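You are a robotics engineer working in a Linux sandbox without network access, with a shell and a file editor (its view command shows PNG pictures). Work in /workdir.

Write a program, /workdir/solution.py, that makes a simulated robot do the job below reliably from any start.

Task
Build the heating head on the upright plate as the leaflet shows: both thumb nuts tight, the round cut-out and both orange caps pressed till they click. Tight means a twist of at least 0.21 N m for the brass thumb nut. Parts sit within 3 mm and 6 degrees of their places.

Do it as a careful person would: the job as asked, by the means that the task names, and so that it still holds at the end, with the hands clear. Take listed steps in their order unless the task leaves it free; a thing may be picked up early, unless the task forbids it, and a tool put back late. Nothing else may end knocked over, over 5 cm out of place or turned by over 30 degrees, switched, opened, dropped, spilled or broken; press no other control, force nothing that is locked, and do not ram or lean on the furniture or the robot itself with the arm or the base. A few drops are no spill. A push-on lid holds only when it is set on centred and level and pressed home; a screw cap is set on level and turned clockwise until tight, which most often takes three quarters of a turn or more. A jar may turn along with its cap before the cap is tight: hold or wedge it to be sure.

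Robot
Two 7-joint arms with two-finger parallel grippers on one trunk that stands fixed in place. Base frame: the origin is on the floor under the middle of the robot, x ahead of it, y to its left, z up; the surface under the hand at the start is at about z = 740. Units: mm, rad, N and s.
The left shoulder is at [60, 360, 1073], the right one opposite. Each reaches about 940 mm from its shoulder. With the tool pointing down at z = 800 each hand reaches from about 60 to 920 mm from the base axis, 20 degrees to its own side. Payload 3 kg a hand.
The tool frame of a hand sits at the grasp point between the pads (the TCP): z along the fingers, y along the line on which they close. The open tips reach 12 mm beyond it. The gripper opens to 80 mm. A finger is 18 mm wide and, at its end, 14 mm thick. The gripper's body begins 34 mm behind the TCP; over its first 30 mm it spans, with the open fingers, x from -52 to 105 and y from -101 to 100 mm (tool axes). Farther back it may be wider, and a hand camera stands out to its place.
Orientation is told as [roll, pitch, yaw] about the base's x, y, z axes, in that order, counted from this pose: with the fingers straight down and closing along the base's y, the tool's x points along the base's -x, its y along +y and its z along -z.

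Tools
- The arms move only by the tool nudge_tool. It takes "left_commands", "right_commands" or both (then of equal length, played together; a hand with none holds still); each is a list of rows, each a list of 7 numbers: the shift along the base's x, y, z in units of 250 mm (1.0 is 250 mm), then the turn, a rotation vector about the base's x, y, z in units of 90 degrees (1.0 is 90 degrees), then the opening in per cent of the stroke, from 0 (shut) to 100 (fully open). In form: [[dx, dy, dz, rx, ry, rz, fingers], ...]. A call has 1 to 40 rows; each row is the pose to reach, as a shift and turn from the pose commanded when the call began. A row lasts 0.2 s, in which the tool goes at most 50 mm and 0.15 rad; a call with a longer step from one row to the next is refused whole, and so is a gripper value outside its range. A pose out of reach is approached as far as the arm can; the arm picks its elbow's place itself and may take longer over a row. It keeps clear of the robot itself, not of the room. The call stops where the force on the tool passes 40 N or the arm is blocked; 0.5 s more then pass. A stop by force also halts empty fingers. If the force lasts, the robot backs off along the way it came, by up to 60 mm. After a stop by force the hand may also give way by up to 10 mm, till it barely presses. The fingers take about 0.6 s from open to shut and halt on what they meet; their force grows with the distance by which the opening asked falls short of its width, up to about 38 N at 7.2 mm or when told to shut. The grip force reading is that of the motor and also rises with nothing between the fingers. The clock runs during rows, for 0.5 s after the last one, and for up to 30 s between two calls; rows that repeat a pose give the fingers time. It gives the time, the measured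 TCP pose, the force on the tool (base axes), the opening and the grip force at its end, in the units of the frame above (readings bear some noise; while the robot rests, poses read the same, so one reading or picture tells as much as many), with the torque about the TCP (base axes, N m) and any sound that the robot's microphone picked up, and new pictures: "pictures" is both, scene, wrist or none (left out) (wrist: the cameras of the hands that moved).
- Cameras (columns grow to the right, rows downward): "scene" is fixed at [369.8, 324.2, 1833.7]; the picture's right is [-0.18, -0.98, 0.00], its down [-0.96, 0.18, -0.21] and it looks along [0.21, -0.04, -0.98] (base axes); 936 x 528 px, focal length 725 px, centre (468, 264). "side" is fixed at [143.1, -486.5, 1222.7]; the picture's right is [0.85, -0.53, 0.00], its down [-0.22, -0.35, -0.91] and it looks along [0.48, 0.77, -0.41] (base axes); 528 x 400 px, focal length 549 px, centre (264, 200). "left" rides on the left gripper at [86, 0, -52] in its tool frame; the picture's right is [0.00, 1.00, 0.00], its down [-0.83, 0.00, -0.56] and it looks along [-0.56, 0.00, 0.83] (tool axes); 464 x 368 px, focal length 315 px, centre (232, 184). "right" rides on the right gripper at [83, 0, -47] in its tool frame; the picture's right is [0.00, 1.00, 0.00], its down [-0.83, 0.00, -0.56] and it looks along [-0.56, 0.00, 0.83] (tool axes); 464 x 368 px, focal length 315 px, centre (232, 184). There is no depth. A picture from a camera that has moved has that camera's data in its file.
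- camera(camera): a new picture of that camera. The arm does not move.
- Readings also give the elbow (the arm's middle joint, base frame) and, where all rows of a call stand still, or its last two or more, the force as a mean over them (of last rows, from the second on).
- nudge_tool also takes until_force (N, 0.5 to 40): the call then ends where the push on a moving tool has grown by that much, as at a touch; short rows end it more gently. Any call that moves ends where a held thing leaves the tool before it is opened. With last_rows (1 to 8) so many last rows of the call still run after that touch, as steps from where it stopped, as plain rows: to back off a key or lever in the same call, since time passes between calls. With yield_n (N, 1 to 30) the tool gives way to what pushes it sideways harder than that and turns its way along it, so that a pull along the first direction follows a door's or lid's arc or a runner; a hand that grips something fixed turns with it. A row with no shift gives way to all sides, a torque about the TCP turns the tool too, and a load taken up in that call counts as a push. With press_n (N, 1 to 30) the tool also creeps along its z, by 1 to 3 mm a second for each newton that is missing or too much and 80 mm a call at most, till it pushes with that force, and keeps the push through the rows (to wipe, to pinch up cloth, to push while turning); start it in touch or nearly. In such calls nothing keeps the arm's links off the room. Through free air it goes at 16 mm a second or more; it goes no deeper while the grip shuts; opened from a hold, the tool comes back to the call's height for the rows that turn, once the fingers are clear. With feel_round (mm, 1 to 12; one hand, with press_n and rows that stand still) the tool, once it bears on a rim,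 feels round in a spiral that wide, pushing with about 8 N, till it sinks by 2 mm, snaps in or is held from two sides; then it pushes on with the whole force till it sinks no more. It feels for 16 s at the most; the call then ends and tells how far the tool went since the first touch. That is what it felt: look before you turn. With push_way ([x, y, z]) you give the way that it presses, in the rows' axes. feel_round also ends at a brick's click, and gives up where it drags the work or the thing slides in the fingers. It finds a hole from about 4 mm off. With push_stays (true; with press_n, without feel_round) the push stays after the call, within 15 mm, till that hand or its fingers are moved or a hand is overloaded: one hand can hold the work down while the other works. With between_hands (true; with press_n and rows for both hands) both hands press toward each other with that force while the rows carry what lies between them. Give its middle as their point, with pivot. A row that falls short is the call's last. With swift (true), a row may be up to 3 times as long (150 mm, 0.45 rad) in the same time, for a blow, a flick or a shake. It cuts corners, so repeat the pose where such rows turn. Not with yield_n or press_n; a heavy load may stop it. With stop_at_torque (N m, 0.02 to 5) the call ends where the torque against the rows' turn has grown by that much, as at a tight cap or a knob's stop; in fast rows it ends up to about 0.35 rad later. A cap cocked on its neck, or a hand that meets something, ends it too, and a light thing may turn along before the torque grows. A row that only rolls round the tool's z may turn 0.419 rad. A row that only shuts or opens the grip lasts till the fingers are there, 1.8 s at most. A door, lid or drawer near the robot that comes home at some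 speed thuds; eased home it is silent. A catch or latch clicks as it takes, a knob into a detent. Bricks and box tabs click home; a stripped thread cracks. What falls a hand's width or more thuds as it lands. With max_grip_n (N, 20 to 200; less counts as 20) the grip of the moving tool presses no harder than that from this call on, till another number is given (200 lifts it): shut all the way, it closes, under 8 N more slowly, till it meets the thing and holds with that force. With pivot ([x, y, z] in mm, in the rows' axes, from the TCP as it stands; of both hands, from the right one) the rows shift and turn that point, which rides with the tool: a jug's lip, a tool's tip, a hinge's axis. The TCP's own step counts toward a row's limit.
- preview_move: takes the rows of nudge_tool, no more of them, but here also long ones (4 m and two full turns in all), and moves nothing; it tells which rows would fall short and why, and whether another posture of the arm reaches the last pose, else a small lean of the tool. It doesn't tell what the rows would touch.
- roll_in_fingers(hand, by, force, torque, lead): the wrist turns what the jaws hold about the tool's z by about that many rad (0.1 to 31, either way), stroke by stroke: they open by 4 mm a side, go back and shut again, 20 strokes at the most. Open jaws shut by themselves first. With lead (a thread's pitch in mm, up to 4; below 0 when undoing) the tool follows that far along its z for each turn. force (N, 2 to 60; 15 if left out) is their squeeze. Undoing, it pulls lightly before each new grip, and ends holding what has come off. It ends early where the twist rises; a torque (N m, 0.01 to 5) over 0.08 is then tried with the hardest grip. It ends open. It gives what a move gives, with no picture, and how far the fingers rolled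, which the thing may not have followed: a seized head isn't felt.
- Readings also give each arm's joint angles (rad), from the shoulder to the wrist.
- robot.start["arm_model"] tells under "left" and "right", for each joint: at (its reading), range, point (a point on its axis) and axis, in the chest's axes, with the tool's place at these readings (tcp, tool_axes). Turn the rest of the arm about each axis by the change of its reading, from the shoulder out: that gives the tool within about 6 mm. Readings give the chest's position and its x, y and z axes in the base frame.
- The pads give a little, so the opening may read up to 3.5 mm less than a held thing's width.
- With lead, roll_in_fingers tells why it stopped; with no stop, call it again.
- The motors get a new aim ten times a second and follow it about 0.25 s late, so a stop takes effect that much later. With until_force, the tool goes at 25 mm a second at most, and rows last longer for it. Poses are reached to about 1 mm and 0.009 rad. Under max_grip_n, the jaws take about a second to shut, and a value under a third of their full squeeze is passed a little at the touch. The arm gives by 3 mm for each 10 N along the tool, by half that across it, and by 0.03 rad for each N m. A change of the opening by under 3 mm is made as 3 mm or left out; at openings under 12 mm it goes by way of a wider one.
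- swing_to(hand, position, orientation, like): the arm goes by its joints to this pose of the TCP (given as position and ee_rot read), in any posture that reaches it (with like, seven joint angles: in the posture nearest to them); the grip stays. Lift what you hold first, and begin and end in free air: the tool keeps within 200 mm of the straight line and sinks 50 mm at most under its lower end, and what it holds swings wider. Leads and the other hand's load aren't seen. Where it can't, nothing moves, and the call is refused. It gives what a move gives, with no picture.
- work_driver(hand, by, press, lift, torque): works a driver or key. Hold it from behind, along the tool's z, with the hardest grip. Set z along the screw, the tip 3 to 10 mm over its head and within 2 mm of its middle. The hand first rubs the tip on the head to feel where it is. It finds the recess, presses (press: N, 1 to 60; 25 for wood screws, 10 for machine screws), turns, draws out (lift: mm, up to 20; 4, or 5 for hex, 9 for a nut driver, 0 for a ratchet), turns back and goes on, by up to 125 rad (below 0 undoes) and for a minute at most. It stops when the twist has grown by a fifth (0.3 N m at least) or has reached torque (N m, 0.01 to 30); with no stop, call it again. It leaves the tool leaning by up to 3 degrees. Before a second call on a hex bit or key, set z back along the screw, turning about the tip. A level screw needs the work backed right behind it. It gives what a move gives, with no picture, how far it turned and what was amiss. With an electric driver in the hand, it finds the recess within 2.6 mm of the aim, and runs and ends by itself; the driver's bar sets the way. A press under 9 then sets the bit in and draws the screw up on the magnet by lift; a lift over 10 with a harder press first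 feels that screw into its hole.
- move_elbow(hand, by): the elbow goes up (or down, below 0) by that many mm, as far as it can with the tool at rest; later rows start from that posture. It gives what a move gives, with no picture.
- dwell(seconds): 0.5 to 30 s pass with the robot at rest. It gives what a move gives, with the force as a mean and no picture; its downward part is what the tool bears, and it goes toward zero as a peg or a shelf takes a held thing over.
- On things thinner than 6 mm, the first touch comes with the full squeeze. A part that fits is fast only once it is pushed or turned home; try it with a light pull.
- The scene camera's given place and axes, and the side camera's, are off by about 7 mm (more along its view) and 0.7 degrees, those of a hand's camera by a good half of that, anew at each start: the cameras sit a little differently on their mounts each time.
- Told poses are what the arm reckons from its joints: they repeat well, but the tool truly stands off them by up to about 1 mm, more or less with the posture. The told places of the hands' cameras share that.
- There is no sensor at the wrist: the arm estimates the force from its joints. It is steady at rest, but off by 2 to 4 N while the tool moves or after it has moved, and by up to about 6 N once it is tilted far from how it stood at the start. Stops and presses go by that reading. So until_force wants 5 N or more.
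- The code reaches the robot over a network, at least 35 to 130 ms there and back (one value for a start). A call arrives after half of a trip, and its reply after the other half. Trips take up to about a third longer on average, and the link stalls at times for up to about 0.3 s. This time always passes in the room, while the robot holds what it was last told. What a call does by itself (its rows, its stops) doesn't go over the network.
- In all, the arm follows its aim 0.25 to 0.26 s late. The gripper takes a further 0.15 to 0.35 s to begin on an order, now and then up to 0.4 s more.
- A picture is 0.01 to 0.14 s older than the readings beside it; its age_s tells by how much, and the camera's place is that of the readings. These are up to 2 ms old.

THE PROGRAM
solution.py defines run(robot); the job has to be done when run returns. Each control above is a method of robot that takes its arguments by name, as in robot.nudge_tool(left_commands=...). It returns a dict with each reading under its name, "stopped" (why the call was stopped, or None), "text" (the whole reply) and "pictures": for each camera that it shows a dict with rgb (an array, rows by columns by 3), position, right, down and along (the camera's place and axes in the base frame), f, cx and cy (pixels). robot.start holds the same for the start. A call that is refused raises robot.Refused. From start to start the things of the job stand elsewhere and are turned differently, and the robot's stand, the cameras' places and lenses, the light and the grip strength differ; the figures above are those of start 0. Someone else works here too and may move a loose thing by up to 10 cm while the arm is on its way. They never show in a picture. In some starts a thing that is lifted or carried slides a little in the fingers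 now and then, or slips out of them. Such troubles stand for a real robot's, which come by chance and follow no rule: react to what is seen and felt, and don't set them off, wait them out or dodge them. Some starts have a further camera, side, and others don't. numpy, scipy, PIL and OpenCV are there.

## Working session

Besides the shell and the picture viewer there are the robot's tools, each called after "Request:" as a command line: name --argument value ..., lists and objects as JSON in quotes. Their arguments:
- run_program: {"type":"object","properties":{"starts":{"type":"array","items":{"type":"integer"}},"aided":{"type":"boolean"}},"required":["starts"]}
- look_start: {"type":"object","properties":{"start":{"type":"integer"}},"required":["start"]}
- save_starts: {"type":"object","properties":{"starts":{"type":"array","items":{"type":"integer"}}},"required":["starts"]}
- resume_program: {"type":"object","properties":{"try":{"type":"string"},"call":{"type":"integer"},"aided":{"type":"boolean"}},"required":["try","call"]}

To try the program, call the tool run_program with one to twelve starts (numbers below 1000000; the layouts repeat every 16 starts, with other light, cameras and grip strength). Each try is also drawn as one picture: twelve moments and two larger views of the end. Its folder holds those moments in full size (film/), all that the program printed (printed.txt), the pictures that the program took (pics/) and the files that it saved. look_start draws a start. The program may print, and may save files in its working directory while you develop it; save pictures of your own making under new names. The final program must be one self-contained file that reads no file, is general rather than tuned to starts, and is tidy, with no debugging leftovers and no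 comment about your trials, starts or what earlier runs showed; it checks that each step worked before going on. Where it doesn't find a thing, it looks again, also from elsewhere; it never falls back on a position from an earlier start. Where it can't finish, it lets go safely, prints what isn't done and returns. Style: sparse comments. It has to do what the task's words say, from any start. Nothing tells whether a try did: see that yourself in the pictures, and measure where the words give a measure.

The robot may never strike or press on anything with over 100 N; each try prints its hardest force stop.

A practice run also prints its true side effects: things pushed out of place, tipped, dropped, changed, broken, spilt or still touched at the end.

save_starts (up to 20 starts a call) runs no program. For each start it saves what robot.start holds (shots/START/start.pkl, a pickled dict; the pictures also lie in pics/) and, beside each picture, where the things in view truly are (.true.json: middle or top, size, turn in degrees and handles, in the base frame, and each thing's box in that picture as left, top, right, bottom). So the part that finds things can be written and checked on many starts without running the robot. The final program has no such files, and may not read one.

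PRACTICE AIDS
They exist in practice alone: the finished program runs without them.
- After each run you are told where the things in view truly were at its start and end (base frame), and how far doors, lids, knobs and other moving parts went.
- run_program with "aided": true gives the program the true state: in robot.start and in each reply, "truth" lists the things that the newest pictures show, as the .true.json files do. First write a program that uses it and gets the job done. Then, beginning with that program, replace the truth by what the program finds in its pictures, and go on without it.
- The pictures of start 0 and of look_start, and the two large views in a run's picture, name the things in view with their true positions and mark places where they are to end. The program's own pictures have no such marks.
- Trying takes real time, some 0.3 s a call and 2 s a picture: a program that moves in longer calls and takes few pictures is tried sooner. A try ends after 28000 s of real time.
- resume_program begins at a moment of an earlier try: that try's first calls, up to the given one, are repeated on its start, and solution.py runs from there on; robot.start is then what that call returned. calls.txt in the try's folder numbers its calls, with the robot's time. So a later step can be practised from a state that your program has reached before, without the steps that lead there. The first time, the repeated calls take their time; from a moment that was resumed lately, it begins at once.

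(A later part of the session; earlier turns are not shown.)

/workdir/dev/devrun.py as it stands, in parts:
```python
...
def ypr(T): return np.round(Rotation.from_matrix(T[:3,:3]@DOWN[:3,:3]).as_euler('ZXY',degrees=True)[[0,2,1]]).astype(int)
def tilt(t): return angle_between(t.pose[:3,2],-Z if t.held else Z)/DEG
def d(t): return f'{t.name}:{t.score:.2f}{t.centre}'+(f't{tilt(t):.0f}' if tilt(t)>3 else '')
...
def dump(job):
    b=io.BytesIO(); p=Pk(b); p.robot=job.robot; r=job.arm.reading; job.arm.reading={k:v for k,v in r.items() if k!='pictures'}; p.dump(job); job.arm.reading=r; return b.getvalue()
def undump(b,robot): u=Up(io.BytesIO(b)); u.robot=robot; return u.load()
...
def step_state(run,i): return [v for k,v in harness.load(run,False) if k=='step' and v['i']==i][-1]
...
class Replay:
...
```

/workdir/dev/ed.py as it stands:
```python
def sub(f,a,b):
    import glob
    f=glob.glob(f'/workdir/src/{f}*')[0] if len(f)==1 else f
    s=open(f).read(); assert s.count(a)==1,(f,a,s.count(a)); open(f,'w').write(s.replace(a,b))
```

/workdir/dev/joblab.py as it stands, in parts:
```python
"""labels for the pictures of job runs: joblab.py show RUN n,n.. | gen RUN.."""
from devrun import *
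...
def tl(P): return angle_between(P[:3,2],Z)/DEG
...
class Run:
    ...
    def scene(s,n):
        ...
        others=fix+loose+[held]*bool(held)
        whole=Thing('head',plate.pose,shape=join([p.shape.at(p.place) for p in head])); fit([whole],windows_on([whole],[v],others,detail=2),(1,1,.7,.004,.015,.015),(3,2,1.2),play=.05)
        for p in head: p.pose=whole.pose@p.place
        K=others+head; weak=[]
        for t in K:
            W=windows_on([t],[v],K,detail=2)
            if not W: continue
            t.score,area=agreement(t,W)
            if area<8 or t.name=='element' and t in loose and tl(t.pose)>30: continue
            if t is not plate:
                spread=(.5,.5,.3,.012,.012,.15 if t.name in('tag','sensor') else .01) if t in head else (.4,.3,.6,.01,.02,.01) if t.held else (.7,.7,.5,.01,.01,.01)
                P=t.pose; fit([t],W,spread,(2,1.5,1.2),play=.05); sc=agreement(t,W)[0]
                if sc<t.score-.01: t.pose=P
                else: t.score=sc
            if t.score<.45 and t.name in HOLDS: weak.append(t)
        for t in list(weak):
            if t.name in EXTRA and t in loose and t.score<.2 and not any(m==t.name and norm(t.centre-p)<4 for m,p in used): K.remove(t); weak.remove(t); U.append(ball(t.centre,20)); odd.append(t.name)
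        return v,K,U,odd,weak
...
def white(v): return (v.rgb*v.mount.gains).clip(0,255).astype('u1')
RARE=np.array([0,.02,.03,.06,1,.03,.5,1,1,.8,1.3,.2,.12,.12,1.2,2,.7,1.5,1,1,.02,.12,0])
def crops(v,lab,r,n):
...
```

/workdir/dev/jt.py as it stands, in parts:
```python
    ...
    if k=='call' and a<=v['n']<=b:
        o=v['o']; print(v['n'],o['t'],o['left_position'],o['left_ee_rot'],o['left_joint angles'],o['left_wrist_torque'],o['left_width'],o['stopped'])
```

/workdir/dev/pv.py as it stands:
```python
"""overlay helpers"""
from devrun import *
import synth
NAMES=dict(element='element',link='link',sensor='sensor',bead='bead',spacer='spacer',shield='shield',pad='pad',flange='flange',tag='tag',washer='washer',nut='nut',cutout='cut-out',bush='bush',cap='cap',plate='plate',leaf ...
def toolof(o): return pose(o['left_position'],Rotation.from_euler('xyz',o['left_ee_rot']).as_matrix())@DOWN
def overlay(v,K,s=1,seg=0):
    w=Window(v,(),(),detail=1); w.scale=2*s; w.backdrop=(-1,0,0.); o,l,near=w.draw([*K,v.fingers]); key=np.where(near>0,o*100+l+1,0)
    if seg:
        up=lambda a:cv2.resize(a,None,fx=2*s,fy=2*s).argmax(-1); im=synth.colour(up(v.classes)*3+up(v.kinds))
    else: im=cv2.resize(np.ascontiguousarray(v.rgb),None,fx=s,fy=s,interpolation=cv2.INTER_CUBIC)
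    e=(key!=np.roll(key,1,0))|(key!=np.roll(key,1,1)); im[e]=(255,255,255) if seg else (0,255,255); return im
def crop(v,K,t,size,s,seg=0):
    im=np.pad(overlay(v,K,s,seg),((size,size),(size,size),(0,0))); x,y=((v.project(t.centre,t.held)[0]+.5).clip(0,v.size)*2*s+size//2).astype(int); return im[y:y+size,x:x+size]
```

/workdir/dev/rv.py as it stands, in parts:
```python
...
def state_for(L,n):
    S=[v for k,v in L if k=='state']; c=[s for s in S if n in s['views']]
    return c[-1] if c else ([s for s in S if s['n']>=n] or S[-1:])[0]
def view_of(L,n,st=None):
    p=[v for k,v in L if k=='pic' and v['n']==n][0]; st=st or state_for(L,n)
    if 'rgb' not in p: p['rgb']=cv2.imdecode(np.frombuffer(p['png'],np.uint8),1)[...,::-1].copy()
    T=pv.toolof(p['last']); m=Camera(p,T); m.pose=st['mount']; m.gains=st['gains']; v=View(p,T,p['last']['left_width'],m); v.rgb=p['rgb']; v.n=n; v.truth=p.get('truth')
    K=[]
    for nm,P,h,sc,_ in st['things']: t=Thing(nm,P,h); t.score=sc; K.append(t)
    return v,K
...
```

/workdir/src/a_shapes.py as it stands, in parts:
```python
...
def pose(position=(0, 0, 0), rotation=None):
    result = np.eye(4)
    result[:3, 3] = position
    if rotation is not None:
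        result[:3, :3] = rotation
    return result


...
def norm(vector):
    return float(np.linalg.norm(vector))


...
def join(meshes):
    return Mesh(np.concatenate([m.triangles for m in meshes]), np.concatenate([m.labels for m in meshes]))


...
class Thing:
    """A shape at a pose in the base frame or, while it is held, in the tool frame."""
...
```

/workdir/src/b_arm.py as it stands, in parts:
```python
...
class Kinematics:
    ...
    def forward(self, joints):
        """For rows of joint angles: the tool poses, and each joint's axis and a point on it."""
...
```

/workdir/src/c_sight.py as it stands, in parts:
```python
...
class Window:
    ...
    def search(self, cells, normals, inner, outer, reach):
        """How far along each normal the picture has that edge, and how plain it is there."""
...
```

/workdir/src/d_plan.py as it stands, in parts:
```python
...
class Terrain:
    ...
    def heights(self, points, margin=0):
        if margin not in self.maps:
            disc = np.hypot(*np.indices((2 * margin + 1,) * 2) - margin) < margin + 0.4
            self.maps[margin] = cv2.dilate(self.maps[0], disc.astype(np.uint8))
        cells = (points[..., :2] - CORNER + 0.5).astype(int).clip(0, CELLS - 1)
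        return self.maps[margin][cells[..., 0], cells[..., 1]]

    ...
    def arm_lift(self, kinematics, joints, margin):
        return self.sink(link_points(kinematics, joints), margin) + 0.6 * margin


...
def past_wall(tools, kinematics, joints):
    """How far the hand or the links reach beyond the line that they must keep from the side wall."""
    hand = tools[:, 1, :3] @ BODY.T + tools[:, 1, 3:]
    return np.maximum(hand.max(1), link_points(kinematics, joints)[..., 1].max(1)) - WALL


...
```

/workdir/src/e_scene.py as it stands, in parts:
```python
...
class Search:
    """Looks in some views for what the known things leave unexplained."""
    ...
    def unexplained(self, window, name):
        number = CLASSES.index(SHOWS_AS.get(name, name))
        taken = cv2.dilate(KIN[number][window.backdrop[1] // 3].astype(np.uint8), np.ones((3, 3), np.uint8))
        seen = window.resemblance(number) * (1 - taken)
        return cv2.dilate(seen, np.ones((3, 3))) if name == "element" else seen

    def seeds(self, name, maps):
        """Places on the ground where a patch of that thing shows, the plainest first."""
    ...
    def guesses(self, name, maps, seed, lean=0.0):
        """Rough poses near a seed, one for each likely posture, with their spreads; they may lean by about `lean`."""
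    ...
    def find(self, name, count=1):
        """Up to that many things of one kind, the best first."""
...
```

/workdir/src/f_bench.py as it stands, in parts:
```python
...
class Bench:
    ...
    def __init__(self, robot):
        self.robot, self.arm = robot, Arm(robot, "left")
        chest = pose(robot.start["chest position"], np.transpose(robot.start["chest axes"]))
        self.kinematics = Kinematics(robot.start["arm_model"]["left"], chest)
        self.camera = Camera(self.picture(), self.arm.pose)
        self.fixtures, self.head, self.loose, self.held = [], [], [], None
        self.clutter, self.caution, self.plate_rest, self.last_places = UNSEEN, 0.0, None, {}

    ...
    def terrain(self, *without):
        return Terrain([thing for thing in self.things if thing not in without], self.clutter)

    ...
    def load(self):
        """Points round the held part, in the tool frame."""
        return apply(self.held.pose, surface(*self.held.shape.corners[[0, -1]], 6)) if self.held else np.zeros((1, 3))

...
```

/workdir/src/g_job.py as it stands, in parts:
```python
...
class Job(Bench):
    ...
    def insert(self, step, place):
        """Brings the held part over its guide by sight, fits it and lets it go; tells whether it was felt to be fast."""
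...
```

View /workdir/v/a.png

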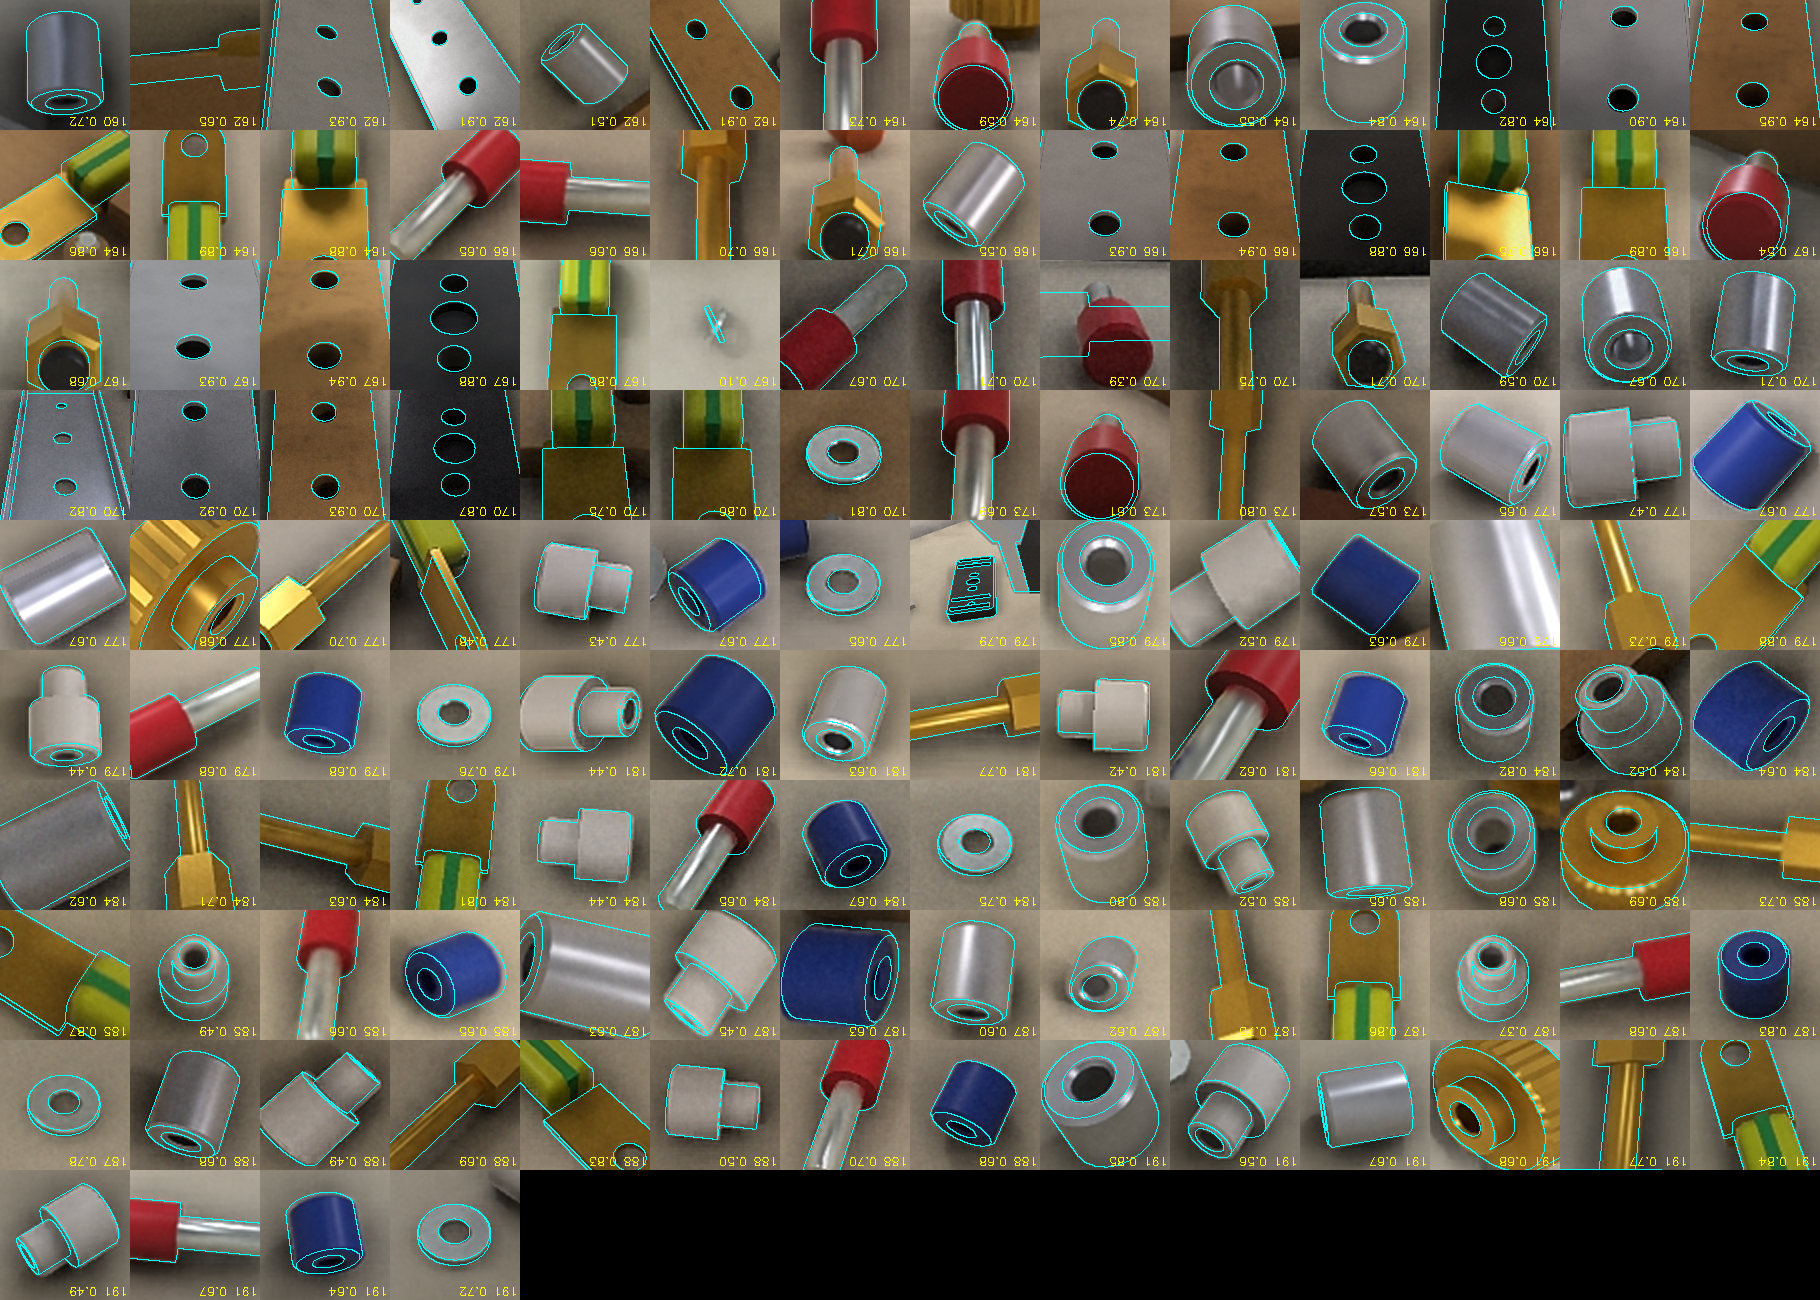

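```bash
cd /workdir/dev; python3 - <<'E'
import pickle,glob
for f in glob.glob('/workdir/runs/03[67]_*/extra.pkl'):
    x=pickle.load(open(f,'rb')); y=[e for e in x if e[2]>.41 or e[0]=='bush']; pickle.dump(y,open(f,'wb'))
from ed import sub
sub('joblab.py',"            if area<8 or t.name=='element' and t in loose and tl(t.pose)>30: continue\n","            if area<8 or t in loose and t.name in('element','spacer','bush') and tl(t.pose)>30: continue\n")
sub('joblab.py',"RARE=np.array([0,.02,.03,.06,1,.03,.5,1,1,.8,1.3,.2,.12,.12,1.2,2,.7,1.5,1,1,.02,.12,0])","RARE=np.array([0,.02,.03,.06,.7,.03,.3,1,1,.8,2,.2,.12,.12,1.2,2,.7,1.5,2,1,.02,.12,0])")
E
(python3 joblab.py gen $(ls ../runs | grep -E '^036_start') > /tmp/g1.log 2>&1 &) ; python3 joblab.py gen $(ls ../runs | grep -E '^037_start') 2>&1 | tail -8; sleep 20; cat /tmp/g1.log; ls ../data/real_* | sed 's/.*real_\(j[0-9]*\|s\).*/\1/' | sort | uniq -c; ls ../data/syn_* | wc -l; python3 joblab.py show 037_start187 100,130,160,200
```

```text
037_start177 945 20s
037_start179 994 38s
037_start181 798 54s
037_start184 974 74s
037_start185 934 95s
037_start187 999 115s
037_start188 841 132s
037_start191 984 151s
036_start160 1073 22s
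036_start162 1127 47s
036_start164 1688 81s
036_start166 1609 112s
036_start167 1570 146s
      6 j027
     13 j028
     30 j029
     29 j031
     30 j034
      8 j035
     18 j036
     16 j037
      5 s
89Traceback (most recent call last):
  File "/workdir/dev/joblab.py", line 118, in <module>
    v,K,U,odd,weak=R.scene(n); print(n,len(U),odd,[d(t) for t in weak]); lab=labels(v,K,U,odd,weak); cols.append(np.vstack([pv.overlay(v,K,1),paint(lab)[::2,::2]]))
                   ~~~~~~~^^^
  File "/workdir/dev/joblab.py", line 24, in scene
    st=rv.state_for(s.L,n); v,K=rv.view_of(s.L,n,st); s.pics[n].pop('rgb'); heads=[t for t,x in zip(K,st['things']) if x[4]]
                                ~~~~~~~~~~^^^^^^^^^^
  File "/workdir/dev/rv.py", line 9, in view_of
    p=[v for k,v in L if k=='pic' and v['n']==n][0]; st=st or state_for(L,n)
      ~~~~~~~~~~~~~~~~~~~~~~~~~~~~~~~~~~~~~~~~~~^^^
IndexError: list index out of range
```

```bash
cd /workdir/dev; python3 - <<'E'
import harness
L=harness.load('037_start187',False); print([v['n'] for k,v in L if k=='pic' and v['side']=='left'][22:70])
E
```

```text
[73, 81, 85, 88, 92, 96, 102, 107, 117, 120, 123, 126, 129, 132, 137, 145, 150, 153, 161, 164, 167, 172, 184, 187, 190, 196, 203, 208, 213, 221, 225, 228, 231, 237, 240, 245, 256, 259, 264, 267, 274, 277, 282, 290, 296, 299, 302, 306]
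```

```bash
cd /workdir/dev; python3 joblab.py show 037_start187 88,123,190,228; while pgrep -f "joblab.py gen" >/dev/null; do sleep 3; done; tail -2 /tmp/g1.log
```

```text
88 0 [] []
123 0 [] []
190 0 [] ['flange:0.34[693.2 270.3 747.1]']
228 0 [] []
036_start170 1914 182s
036_start173 1353 206s
```

View /workdir/v/a.png

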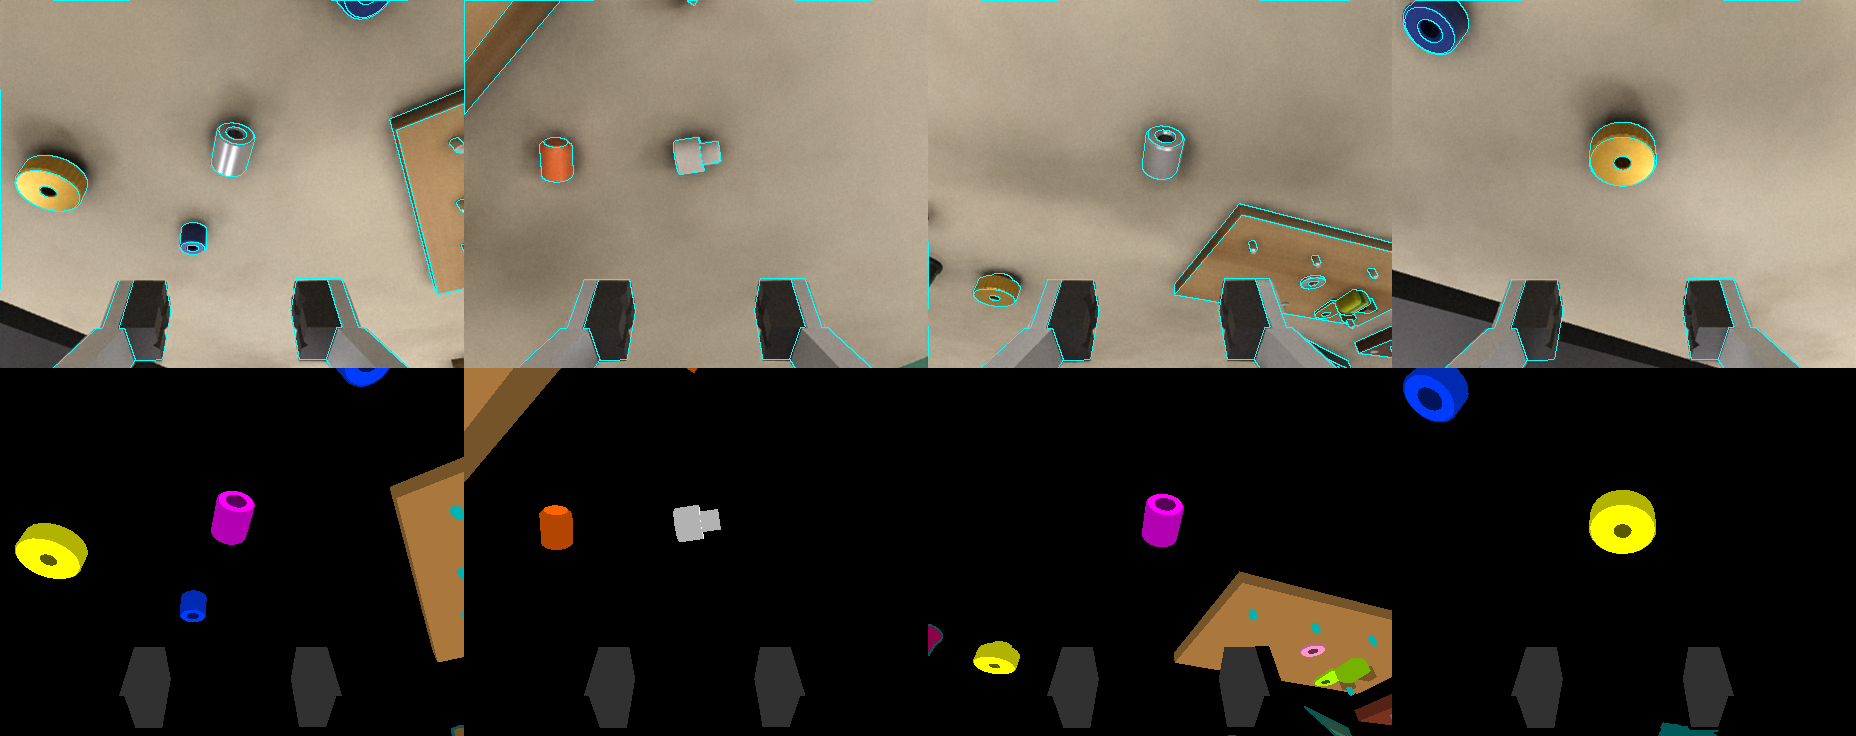

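```bash
cd /workdir/data; for f in real_j037*.pkl; do ln -s $f ${f/j037/k037}; ln -s $f ${f/j037/l037}; done; for f in real_j036*.pkl; do ln -s $f ${f/j036/k036}; done; cd ../dev; nohup python3 net.py "out='n7.pkl',minutes=55,lr=.002,start='n6.pkl',realp=.55,seed=7" > n7.log 2>&1 &
cd /workdir/dev; grep -n -E "40 N|force on the tool passed|stopped" ../runs/036_start170/calls.log | grep -v "changed by" | cut -c1-300 | head;  grep -n -E "stopped" ../runs/036_start164/calls.log | grep -v "changed by" | cut -c1-300 | head -20
```

```text
688:561 t=1090 l 3r d=(-0.1 0.0 -25.1) g=54.0  -> (297.2 274.6 797.2) rot(0.004 -0.181 2.672) F(-2.1 0.6 0.0) w=53.5 tz=-0.14 stopped in row 2 (left hand): the arm was blocked (arm near the robot's body); the commanded pose is now the measured one
690:# SETBACK travel the arm was stopped on its way
930:749 t=1417 l 2r d=(0.0 0.0 0.0) g=0.0  -> (557.6 117.9 760.3) rot(0.000 0.000 1.121) F(0.6 0.1 2.5) w=14.0 tz=0.01 stopped in row 1 (left hand): the force on the tool passed its limit at 40 N (the readings are from after the stop); the commanded pose is now the measured one
710:564 t=1085 l 13r d=(137.7 223.5 157.0) g=0.0  -> (492.3 138.2 815.4) rot(-0.017 0.072 0.681) F(1.6 1.2 0.0) w=0.0 tz=0.01 stopped in row 5 (left hand): the held thing left the tool; the commanded pose is now the measured one
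797:630 t=1192 l 2r d=(0.0 0.0 0.0) g=0.0  -> (573.7 48.1 761.8) rot(0.000 0.002 -0.794) F(0.3 1.0 2.7) w=12.2 tz=0.02 stopped in row 1 (left hand): the force on the tool passed its limit at 40 N (the readings are from after the stop); the commanded pose is now the measured one
```

```bash
cd /workdir/dev; W=230 ./lg 036_start170 545 566 | grep -v "# head"; echo; W=200 ./lg 036_start170 738 752;  echo; W=200 ./lg 036_start164 620 633; cat ../src/b_arm.py | sed -n 60,148p
```

```text
545 swing_to position=[425.82, 192.02, 900.28] orientation=[-0.0, -0.17, 2.79] -> (425.6 192.3 900.7) F(-1.0 0.8 -0.9) w=0.0 tz=0.03 
546 2r d=(0.2 -0.2 -0.4) g=0.0  -> (425.6 192.1 900.7) F(-0.2 0.3 -0.4) w=0.0 tz=0.02 
# review [547] -  + pad:1.25[297.7 276.1 745.1] err[-1.3  0.1  0.1]
548 30r d=(-98.5 26.5 -42.2) g=0.0  -> (327.9 218.4 857.1) F(-1.2 -1.4 -0.5) w=0.0 tz=-0.01 
549 2r d=(-0.1 0.0 0.2) g=0.0  -> (327.9 218.3 857.5) F(-0.9 -0.8 -0.2) w=0.0 tz=0.00 
551 22r d=(79.1 59.8 104.7) g=0.0  -> (406.5 278.2 962.5) F(-1.6 0.8 -0.8) w=0.0 tz=0.03 
552 2r d=(0.0 0.0 0.0) g=0.0  -> (406.6 278.1 962.5) F(-1.7 0.9 -0.7) w=0.0 tz=-0.01 
# review [550, 553] - pad:1.25[297.7 276.1 745.1] + pad:1.23[298.6 275.5 745.1] err[-0.4 -0.5  0.1]
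554 10r d=(-107.5 -3.0 -153.5) g=54.0  -> (298.8 275.7 809.3) F(1.1 -1.4 -0.5) w=53.5 tz=0.07 
555 3r d=(0.0 -0.1 -24.2) g=54.0  -> (299.4 275.5 795.0) F(-1.6 -1.8 1.6) w=53.5 tz=0.07 left hand out of reach, approached as far as the arm can: row 2 (row 2: the arm would meet the robot's body; short by 10.0 mm and 0.0 rad)
556 36r d=(139.6 43.2 18.2) g=54.0  -> (438.8 318.4 812.8) F(-1.8 0.3 -0.2) w=53.5 tz=-0.02 
557 17r d=(11.0 41.3 266.9) g=54.0  -> (449.3 360.0 1079.8) F(-0.9 -0.3 -1.6) w=53.5 tz=0.00 
558 swing_to position=[449.86, 360.0, 1079.96] orientation=[-0.0, -0.0, -0.0] -> (450.0 360.3 1079.9) F(-1.4 -0.4 -1.5) w=53.5 tz=0.05 
559 36r d=(-59.1 -66.4 -268.0) g=54.0  -> (390.6 293.5 812.0) F(0.6 1.2 0.4) w=53.5 tz=0.08 
560 17r d=(-91.8 -18.6 -1.8) g=54.0  -> (299.4 275.2 810.2) F(0.0 -0.4 -0.2) w=53.5 tz=-0.06 
561 3r d=(-0.1 0.0 -25.1) g=54.0  -> (297.2 274.6 797.2) F(-2.1 0.6 0.0) w=53.5 tz=-0.14 stopped in row 2 (left hand): the arm was blocked (arm near the robot's body); the commanded pose is now the measured one
562 5r d=(11.5 6.4 31.3) g=54.0  -> (308.4 281.4 829.0) F(-3.4 0.8 -1.0) w=53.5 tz=-0.06 
# SETBACK travel the arm was stopped on its way
563 5r d=(0.0 0.0 45.0) g=54.0  -> (308.5 280.9 873.6) F(0.0 0.6 0.1) w=53.5 tz=0.02 
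564 36r d=(-19.4 32.7 -8.4) g=54.0  -> (289.2 313.7 864.9) F(-2.8 -0.1 0.6) w=53.5 tz=0.18 
565 12r d=(71.1 -19.1 -6.9) g=54.0  -> (360.0 294.9 858.0) F(-2.6 1.7 0.1) w=53.5 tz=0.36 
566 swing_to position=[360.31, 294.61, 858.14] orientation=[-0.0, 0.61, 0.35] -> (360.0 294.7 857.9) F(-1.9 2.0 -1.0) w=53.5 tz=0.27 

739 17r d=(11.8 3.4 1.2) g=24.3  -> (553.2 124.8 841.4) F(-0.6 0.5 1.5) w=24.4 tz=0.07 
740 2r d=(-0.0 0.0 0.1) g=24.3  -> (553.4 124.8 841.6) F(-0.8 0.9 1.7) w=24.4 tz=0.08 
# review [738, 741] - washer:0.96[558.  118.1 748.9] + washer:1.13[558.  117.2 748.9] err[ 0.  -0.8 -0.1]
742 31r d=(4.8 -7.8 -4.4) g=26.0  -> (557.6 117.4 837.0) F(-1.0 1.1 -0.2) w=24.4 tz=0.05 
743 swing_to position=[557.94, 117.25, 837.23] orientation=[0.0, -0.0, 1.11] -> (557.6 117.4 837.4) F(-1.9 0.5 -1.1) w=24.4 tz=-0.04 
744 swing_to position=[557.94, 117.25, 837.23] orientation=[0.0, -0.0, 1.11] -> (558.3 116.9 837.4) F(-0.9 0.0 -0.8) w=24.4 tz=-0.04 
745 3r d=(-0.3 0.3 -47.9) g=26.0  -> (558.0 117.5 789.1) F(-0.4 0.6 0.6) w=24.4 tz=0.02 
# seize washer:1.13[558.  117.4 748.8] [64, 0, 0] open 26 cost 0.0 firm True corr [-0.05, 0.14, -0.07]
747 1r d=(-0.0 0.1 -8.0) g=26.0  -> (558.0 117.3 781.2) F(0.0 0.4 3.3) w=24.4 tz=0.13 
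748 9r d=(0.0 0.0 -22.0) g=26.0 uf=6 -> (557.6 117.7 760.3) F(0.6 -0.4 5.4) w=24.4 tz=0.14 
749 2r d=(0.0 0.0 0.0) g=0.0  -> (557.6 117.9 760.3) F(0.6 0.1 2.5) w=14.0 tz=0.01 stopped in row 1 (left hand): the force on the tool passed its limit at 40 N (the readings are from after the stop); 
750 5r d=(0.0 0.0 30.0) g=0.0  -> (557.7 117.9 789.6) F(-0.6 0.6 0.0) w=14.0 tz=-0.15 
# held 751 washer:1.12[0.2 0.4 9.7] moved [-0.2  0.4 -1.8]r[-0.   2.4  0. ]  err[-1.8 -1.1  0.9]
# TEST DROP washer
752 4r d=(-19.3 -44.2 48.9) g=0.0  -> (538.1 73.4 838.8) F(-1.0 -0.4 -0.3) w=14.0 tz=-0.04 

620 2r d=(0.1 0.1 0.1) g=0.0  -> (597.5 59.1 818.3) F(-0.3 -1.4 0.0) w=0.0 tz=-0.03 
622 17r d=(-22.4 -18.6 4.7) g=0.0  -> (576.2 40.7 823.7) F(-0.5 0.9 -2.7) w=0.0 tz=-0.06 
623 2r d=(-0.1 0.0 -0.1) g=0.0  -> (575.5 40.9 823.4) F(-1.1 -0.8 -1.8) w=0.0 tz=-0.04 
# review [621, 624] - washer:1.12[572.8  49.  749. ] + washer:1.16[572.5  48.3 748.8] err[-0.5  0.3 -0.2] sensor:0.43[ 557.  -176.5  763. ]
625 7r d=(-3.1 7.4 -15.5) g=26.0  -> (572.7 48.2 807.9) F(1.2 2.3 0.7) w=25.8 tz=-0.04 
626 2r d=(-0.0 0.0 -18.2) g=26.0  -> (572.6 48.8 789.8) F(0.4 0.3 0.6) w=25.8 tz=0.01 
# seize washer:1.16[572.6  48.3 748.5] [-45, 0, 0] open 26 cost 0.0 firm True corr [0.14, 0.01, -0.31]
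628 1r d=(0.1 -0.1 -8.4) g=26.0  -> (572.9 48.5 781.5) F(0.7 -1.2 0.4) w=25.8 tz=0.07 
629 9r d=(-0.1 -0.0 -22.0) g=26.0 uf=6 -> (572.8 48.4 759.7) F(-0.1 -1.0 2.6) w=25.8 tz=-0.01 
630 2r d=(0.0 0.0 0.0) g=0.0  -> (573.7 48.1 761.8) F(0.3 1.0 2.7) w=12.2 tz=0.02 stopped in row 1 (left hand): the force on the tool passed its limit at 40 N (the readings are from after the stop); t
631 5r d=(0.0 0.0 30.0) g=0.0  -> (572.1 48.4 790.1) F(0.0 0.1 -3.3) w=0.0 tz=0.03 
# SETBACK move the washer slipped out of the fingers
632 5r d=(0.0 0.0 45.0) g=0.0  -> (572.2 48.3 834.2) F(0.2 -1.5 -3.5) w=0.0 tz=0.07 
633 7r d=(-72.5 6.1 86.0) g=0.0  -> (499.5 55.0 920.1) F(1.8 1.5 -1.9) w=0.0 tz=0.06 
            slopes = np.dstack([np.cross(axes, frames[:, None, :3, 3] - points) / 400, axes]) * ease[:, None]
            normal = slopes.transpose(0, 2, 1) @ slopes + 1e-3 * np.eye(6)
            step = ease * (slopes @ np.linalg.solve(normal, error[..., None]))[..., 0]
            joints = np.clip(joints + step / np.abs(step / 0.5).max(1, keepdims=True).clip(1), self.low, self.high)
        room = np.minimum(joints - self.low, self.high - joints).min(1)
        room = np.min([room, joints[:, 3] - 0.55, joints[:, 5] + 0.15], 0)
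        return joints, np.where(np.abs(error).max(1) < 3e-3, room, -1.0)


class Arm:
    def __init__(self, robot, side):
        self.robot, self.side, self.reading = robot, side, robot.start
        self.opening, self.aim, self.sounds = self.width, self.pose, ""

    def read(self, name):
        return np.array(self.reading[f"{self.side}_{name}"], float)

    @property
    def pose(self):
        return pose(self.read("position"), Rotation.from_euler("xyz", self.read("ee_rot")).as_matrix()) @ DOWN

    @property
    def position(self):
        return self.read("position")

    @property
    def width(self):
        return float(self.read("width"))

    @property
    def force(self):
        return self.read("wrist_force")

    @property
    def joints(self):
        return self.read("joint angles")

    def swing(self, tool, joints):
        """Goes by the joints to a pose, in the posture nearest to these angles; tells whether it could."""
        angles = Rotation.from_matrix(tool[:3, :3] @ DOWN[:3, :3]).as_euler("xyz")
        try:
            self.reading = self.robot.swing_to(hand=self.side, position=tool[:3, 3].tolist(),
                                               orientation=angles.tolist(), like=joints.tolist())
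        except self.robot.Refused:
            return False
        self.aim = self.pose
        return not self.reading["stopped"]

    def play(self, poses, **options):
        """One call with a row for each pose; tells why it ended early, if it did."""
        percent = np.clip(100 * self.opening / FULL_OPENING, 0, 100)
        rows = [[*(p[:3, 3] - self.aim[:3, 3]) / 250, *rotvec(p @ inverse(self.aim)) / (np.pi / 2), percent]
                for p in poses]
        self.reading = self.robot.nudge_tool(**{f"{self.side}_commands": np.array(rows).tolist()}, **options)
        self.sounds += str(self.reading.get("heard", ""))
        distance, angle = gap(self.pose, poses[-1])
        stopped = self.reading["stopped"]
        if stopped or "press_n" in options or "yield_n" in options:
            self.aim = self.pose
        elif distance > 1.3 + 0.3 * norm(self.force) or angle > 0.015:
            self.aim, stopped = self.pose, "off course"
        else:
            self.aim = blend(poses[-1], self.pose, 0.2 if norm(self.force) < 3 else 0)
        return stopped

    def move(self, *waypoints, step=40.0, rest=0, **options):
        """Straight lines through the waypoints; tells why the move ended early, if it did."""
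        poses = [self.aim]
        for end in waypoints:
            start = poses[-1]
            distance, angle = gap(start, end)
            count = int(max(1, np.ceil(distance / step), np.ceil(angle / 0.13)))
            poses += [blend(start, end, (i + 1) / count) for i in range(count)]
        poses = poses[1:] + poses[-1:] * rest
        for first in range(0, len(poses), 36):
            stopped = self.play(poses[first:first + 36], **options)
            if stopped:
                return stopped
        return None

    def grip(self, opening, **options):
        self.opening = opening
        self.play([self.aim] * 2, **options)

    def roll(self, angle, lead, torque):
        """Turns what the jaws hold clockwise and opens them; tells whether it resisted with that torque."""
        self.reading = self.robot.roll_in_fingers(hand=self.side, by=angle, lead=lead, torque=float(torque), force=40)
        self.opening, self.aim = self.width, self.pose
        return "rose to the torque" in str(self.reading["stopped"])
```

```bash
cd /workdir/dev; python3 - <<'E'
from devrun import *
np.set_printoptions(precision=2)
L=harness.load('036_start170',False); st=L[0][1]; k=Kinematics(st['arm_model']['left'],pose(st["chest position"], np.transpose(st["chest axes"]))); print(k.low,k.high)
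for kk,v in L:
    if kk=='call' and v['n'] in(554,555,560,561): j=np.array(v['o']['left_joint angles']); T,A,P=k.forward(j[None]); print(v['n'],j,P[0,5].round(),T[0,:3,3].round(),T[0,:3,0],T[0,:3,1])
import glob,re
for f in sorted(glob.glob('/workdir/runs/03[1-7]*/calls.log')):
    for l in open(f):
        if "robot's body" in l or 'out of reach' in l: print(f.split('/')[3],l[:20],re.search(r'-> \([^)]*\) rot\([^)]*\)',l).group(0),l[l.find('tz=')+8:][-110:],end='')
E
```

```text
[-2.86 -1.73 -2.86  0.1  -2.86 -0.58 -3.65] [2.86 1.73 2.86 3.04 2.86 3.12 2.08]
554 [ 1.36 -0.14 -1.18  3.03 -0.5   0.38 -2.92] [ 264.  315. 1028.] [299. 276. 809.] [ 0.88 -0.44 -0.17] [-0.45 -0.89 -0.  ]
555 [ 2.02 -0.06 -1.78  3.03 -0.35  0.29 -3.02] [ 260.  308. 1014.] [300. 276. 795.] [ 0.88 -0.44 -0.17] [-0.45 -0.89 -0.  ]
560 [-1.64  0.21  1.77  3.01 -0.67  0.43 -2.81] [ 272.  321. 1029.] [299. 275. 810.] [ 0.88 -0.45 -0.18] [-0.45 -0.89  0.  ]
561 [-1.31  0.1   1.51  3.02 -0.48  0.32 -2.93] [ 263.  313. 1016.] [297. 275. 797.] [ 0.88 -0.44 -0.18] [-0.45 -0.89  0.  ]
031_start124 231 t=490 l 2r d=(-2 -> (613.1 306.3 906.7) rot(0.023 0.831 -2.986) s far as the arm can: row 2 (row 2: joint 6 at its end (1 is at the shoulder); short by 3.0 mm and 0.052 rad)
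036_start170 534 t=1018 l 5r d=(- -> (323.1 277.1 888.1) rot(0.000 0.002 2.674) ached as far as the arm can: row 5 (row 5: the arm would meet the robot's body; short by 20.0 mm and 0.0 rad)
036_start170 555 t=1059 l 3r d=(0 -> (299.4 275.5 795.0) rot(-0.002 -0.176 2.677) ached as far as the arm can: row 2 (row 2: the arm would meet the robot's body; short by 10.0 mm and 0.0 rad)
036_start170 561 t=1090 l 3r d=(- -> (297.2 274.6 797.2) rot(0.004 -0.181 2.672) ow 2 (left hand): the arm was blocked (arm near the robot's body); the commanded pose is now the measured one
```

```bash
cd /workdir/dev; python3 - <<'E'
from ed import sub
sub('d',"""    beyond = past_wall(tools, kinematics, joints)
    costs = (10 * (0.35 - room).clip(0) + (0.25 * terrain.arm_lift(kinematics, joints, 28)).clip(0, 4)
             + 0.05 * (beyond + 40).clip(0) + 2 * np.abs(swivel))
""","""    beyond = past_wall(tools, kinematics, joints)
    outreach = np.linalg.norm(tools[:, :2, 3] - NECK * tools[:, :2, 2] - kinematics.points[0, :2], axis=1)
    costs = (10 * (0.35 - room).clip(0) + (0.25 * terrain.arm_lift(kinematics, joints, 28)).clip(0, 4)
             + 0.05 * (beyond + 40).clip(0) + 0.15 * (310 - outreach).clip(0) + 2 * np.abs(swivel))
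""")
sub('d',"neck = tools[:, :3, 3] - 207 * along","neck = tools[:, :3, 3] - NECK * along")
sub('d',"PITCH_RANGE, SWIVELS, WALL = (-31 * DEG, 46 * DEG), (0.0, -0.45, 0.45, -0.9, 0.9), 1025.0","PITCH_RANGE, SWIVELS = (-31 * DEG, 46 * DEG), (0.0, -0.45, 0.45, -0.9, 0.9)\nWALL, NECK = 1025.0, 207.0")
import harness
L=harness.load('036_start167',False); last=None
for k,v in L:
    if k=='pic':
        for x in v.get('truth') or []:
            if x['name'].endswith('shield') and (x['centre'],x['tilt'])!=last: last=(x['centre'],x['tilt']); print(v['n'],last)
E
grep -n "shield" ../runs/036_start167/calls.log | cut -c1-260 | sed -n 2,12p;  grep -o "shield:[^ ]* *[^ ]* *[^ ]*\]t*[0-9]*" ../runs/036_start167/calls.log | head -1; grep "^#" ../runs/036_start170/calls.log | awk '/STEP 4/{p=1} /STEP 5/{p=0} p' | grep -E "seize|SET|DROP|insert|verified" | cut -c1-200
```

```text
1 ([828.0, 690.0, 746.0], 0)
299 ([828.0, 689.0, 775.0], 0)
308 ([785.0, 706.0, 746.0], 0)
322 ([785.0, 707.0, 775.0], 0)
328 ([597.0, 351.0, 934.0], 0)
331 ([656.0, 350.0, 917.0], 1)
336 ([655.0, 350.0, 868.0], 0)
318:# === STEP 4 shield call 253 cpu 90 mem 270
362:# review [288, 291] - shield:0.73[834.6 691.1 746.1]t179 + shield:1.05[828.3 689.  746.2]t180 err[ 0.3 -1.   0.2]
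366:# seize shield:1.05[828.2 689.1 746.2]t178 [12, -20, 0] open 63 cost 17.7 firm True corr [-0.09, 0.1, 0.04]
372:# held 299 shield:0.82[ 1.   0.1 11. ]t160 moved [-1.6  0.1  1.7]r[ 0.1 -0.9  0.4]  err[ 2.1  0.6 -0.5]
373:# TEST DROP shield
379:# SETBACK pick the shield slipped out of the fingers
384:# review [308] -  + shield:1.06[787.6 707.2 746. ]t180 err[2.6 1.2 0. ]
391:# review [311, 314] - shield:1.06[787.6 707.2 746. ]t180 + shield:1.23[784.9 706.1 746. ] err[-0.1  0.1 -0. ]
395:# seize shield:1.23[785.  706.5 745.5] [12, -10, 0] open 63 cost 0.4 firm True corr [0.03, 0.37, -0.51]
401:# held 322 shield:1.23[1.  0.1 9.2]t10 moved [0.3 0.1 0.1]r[-0.1 -0.1  0.1]  err[-0.1 -0.2 -0.3]
402:# insert shield (0, 0, 8) [-90, -10, 0]
shield:0.73[834.6 691.1 746.1]t179
# seize shield:1.23[683.8 534.4 745.8] [109, 10, 0] open 63 cost 2.3 firm True corr [0.04, -0.37, -0.18]
# TEST DROP shield
# SETBACK pick the shield slipped out of the fingers
# seize shield:1.11[695.2 515.7 745.7]t178 [-87, -30, 0] open 60 cost 21.6 firm True corr [0.01, 0.21, -0.35]
# SET DOWN shield:0.88[-13.9   0.   23.8]t150 True
# seize shield:1.22[384.5 593.8 745.8] [94, 10, 0] open 63 cost 0.4 firm True corr [-0.13, -0.17, -0.11]
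# insert shield (0, 0, 8) [90, 10, 0]
# verified shield:1.22[604.4 350.8 867.5] [-0.   0.1  0. ]r[-0.6  0.8 -0.2]
```

```bash
cd /workdir/dev; cat > /tmp/t.py <<'E'
import sys; sys.path.insert(0,'/workdir/dev')
from devrun import *
import rv
L=harness.load('036_start167',False)
for ns in ((288,291),(308,)):
    V=[rv.view_of(L,n) for n in ns]; K=[t for t in V[0][1] if t.name!='shield']; V=[v for v,_ in V]
    for i in range(3):
        S=Search(V,K); maps=[S.unexplained(w,'shield') for w in S.windows]; print([int(tilt(t)) for t,_ in S.guesses('shield',maps,S.seeds('shield',maps)[0])],[d(t) for t in S.find('shield')])
E
python3 /tmp/t.py; python3 - <<'E'
from ed import sub
sub('e','''        order = np.argsort(-scores)[:11 if reach < 30 and not lean else 4]
''','''        leaders = {(options[i][0][2, 2].round(1), options[i][1]): i for i in np.argsort(scores)}.values()
        order = sorted(np.argsort(-scores), key=lambda i: i not in leaders)[:11 if reach < 30 and not lean else 4]
''')
E
echo; python3 /tmp/t.py
```

```text
[180, 180, 0, 180] ['shield:0.78[828.2 689.4 746.6]']
[180, 180, 180, 180] ['shield:0.78[828.2 689.3 746.6]']
[180, 180, 0, 180] ['shield:0.83[828.2 689.6 746.1]']
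[180, 180, 180, 0] ['shield:0.91[784.9 706.5 746. ]']
[180, 180, 0, 0] ['shield:0.77[787.2 707.  749.4]t174']
[180, 180, 180, 0] ['shield:0.91[784.9 706.5 746. ]']

[180, 0, 180, 180] ['shield:0.83[828.3 689.6 746.1]']
[180, 0, 180, 180] ['shield:0.83[828.2 689.6 746.1]']
[180, 0, 180, 180] ['shield:0.83[828.3 689.6 746.1]']
[180, 0, 180, 0] ['shield:0.91[784.9 706.5 746. ]']
[180, 0, 180, 180] ['shield:0.90[784.5 706.4 746. ]']
[180, 0, 180, 180] ['shield:0.91[784.9 706.5 746. ]']
```

```bash
cd /workdir/dev; python3 rv.py 036_start160 230,233,236; python3 - <<'E'
from devrun import *
L=harness.load('036_start160',False); st=step_state('036_start160',3); R=Replay('036_start160',st['n'],236,True); job=undump(st['job'],R)
print([d(t) for t in job.fixtures],[ypr(t.pose@DOWN) for t in job.fixtures])
import rv
S=rv.state_for(L,236); p=[Thing(n,P) for n,P,h,sc,_ in S['things'] if n=='spacer' and P[0,3]>760][0]; print(p.pose[:3,2]*10,p.centre)
T=job.terrain(); xs=np.arange(690,860,8); 
for y in range(330,200,-10): print(y,' '.join(f'{h-740:3.0f}' for h in T.heights(np.c_[xs,xs*0+y])))
print('   ',' '.join(f'{x:3d}' for x in xs))
E
```

```text
['leaflet:0.75[874.6 334.7 872.7]', 'rack:0.76[602.4 525.7 757.1]', 'board:0.75[602.6  75.5 750.5]', 'holder:0.00[655.2 300.9 760. ]'] [array([-4,  0,  0]), array([0, 0, 0]), array([0, 0, 0]), array([0, 0, 0])]
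[ 9.4  3.3 -0.7] [781.3 273.  747.6]
330  10  10   0   0   0   0   0   0   0   0   0   0   0   0  11  25  39  52  66  80  94 108
320  10  10   0   0   0   0   0   0   0   0   0   0   0   0  12  26  40  54  68  81  95 109
310  10  10   0   0   0   0   0   0   0   0   0   0   0   0  14  27  41  55  69  83  97 110
300  10  10   0   0   0   0   0   0   0   0   0   0   0   0  15  29  43  56  70  84  98 112
290  10  10   0   0   0   0   0   0   0   0   0   0   0   0  16  30  44  58  72  85  99 113
280  10  10   0   0   0   0   0   0   0   0   0   0   0   0  18  32  45  59  73  87 101 114
270  10  10   0   0   0   0   0   0   0   0   0   0   0   5  19  33  47  61  74  88 102 116
260  10  10   0   0   0   0   0   0   0   0   0   0   0   7  20  34  48  62  76  90 103 117
250  10  10   0   0   0   0   0   0   0   0   0   0   0   8  22  36  49  63  77  91 105 119
240  10  10   0   0   0   0   0   0   0   0   0   0   0   9  23  37  51  65  78  92 106 120
230  10  10   0   0   0   0   0   0   0   0   0   0   0  11  24  38  52  66  80  94 107 121
220  10  10   0   0   0   0   0   0   0   0   0   0   0  12  26  40  54  67  81  95 109 123
210  10  10   0   0   0   0   0   0   0   0   0   0   0  13  27  41  55  69  83  96 110 124
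    690 698 706 714 722 730 738 746 754 762 770 778 786 794 802 810 818 826 834 842 850 858
```

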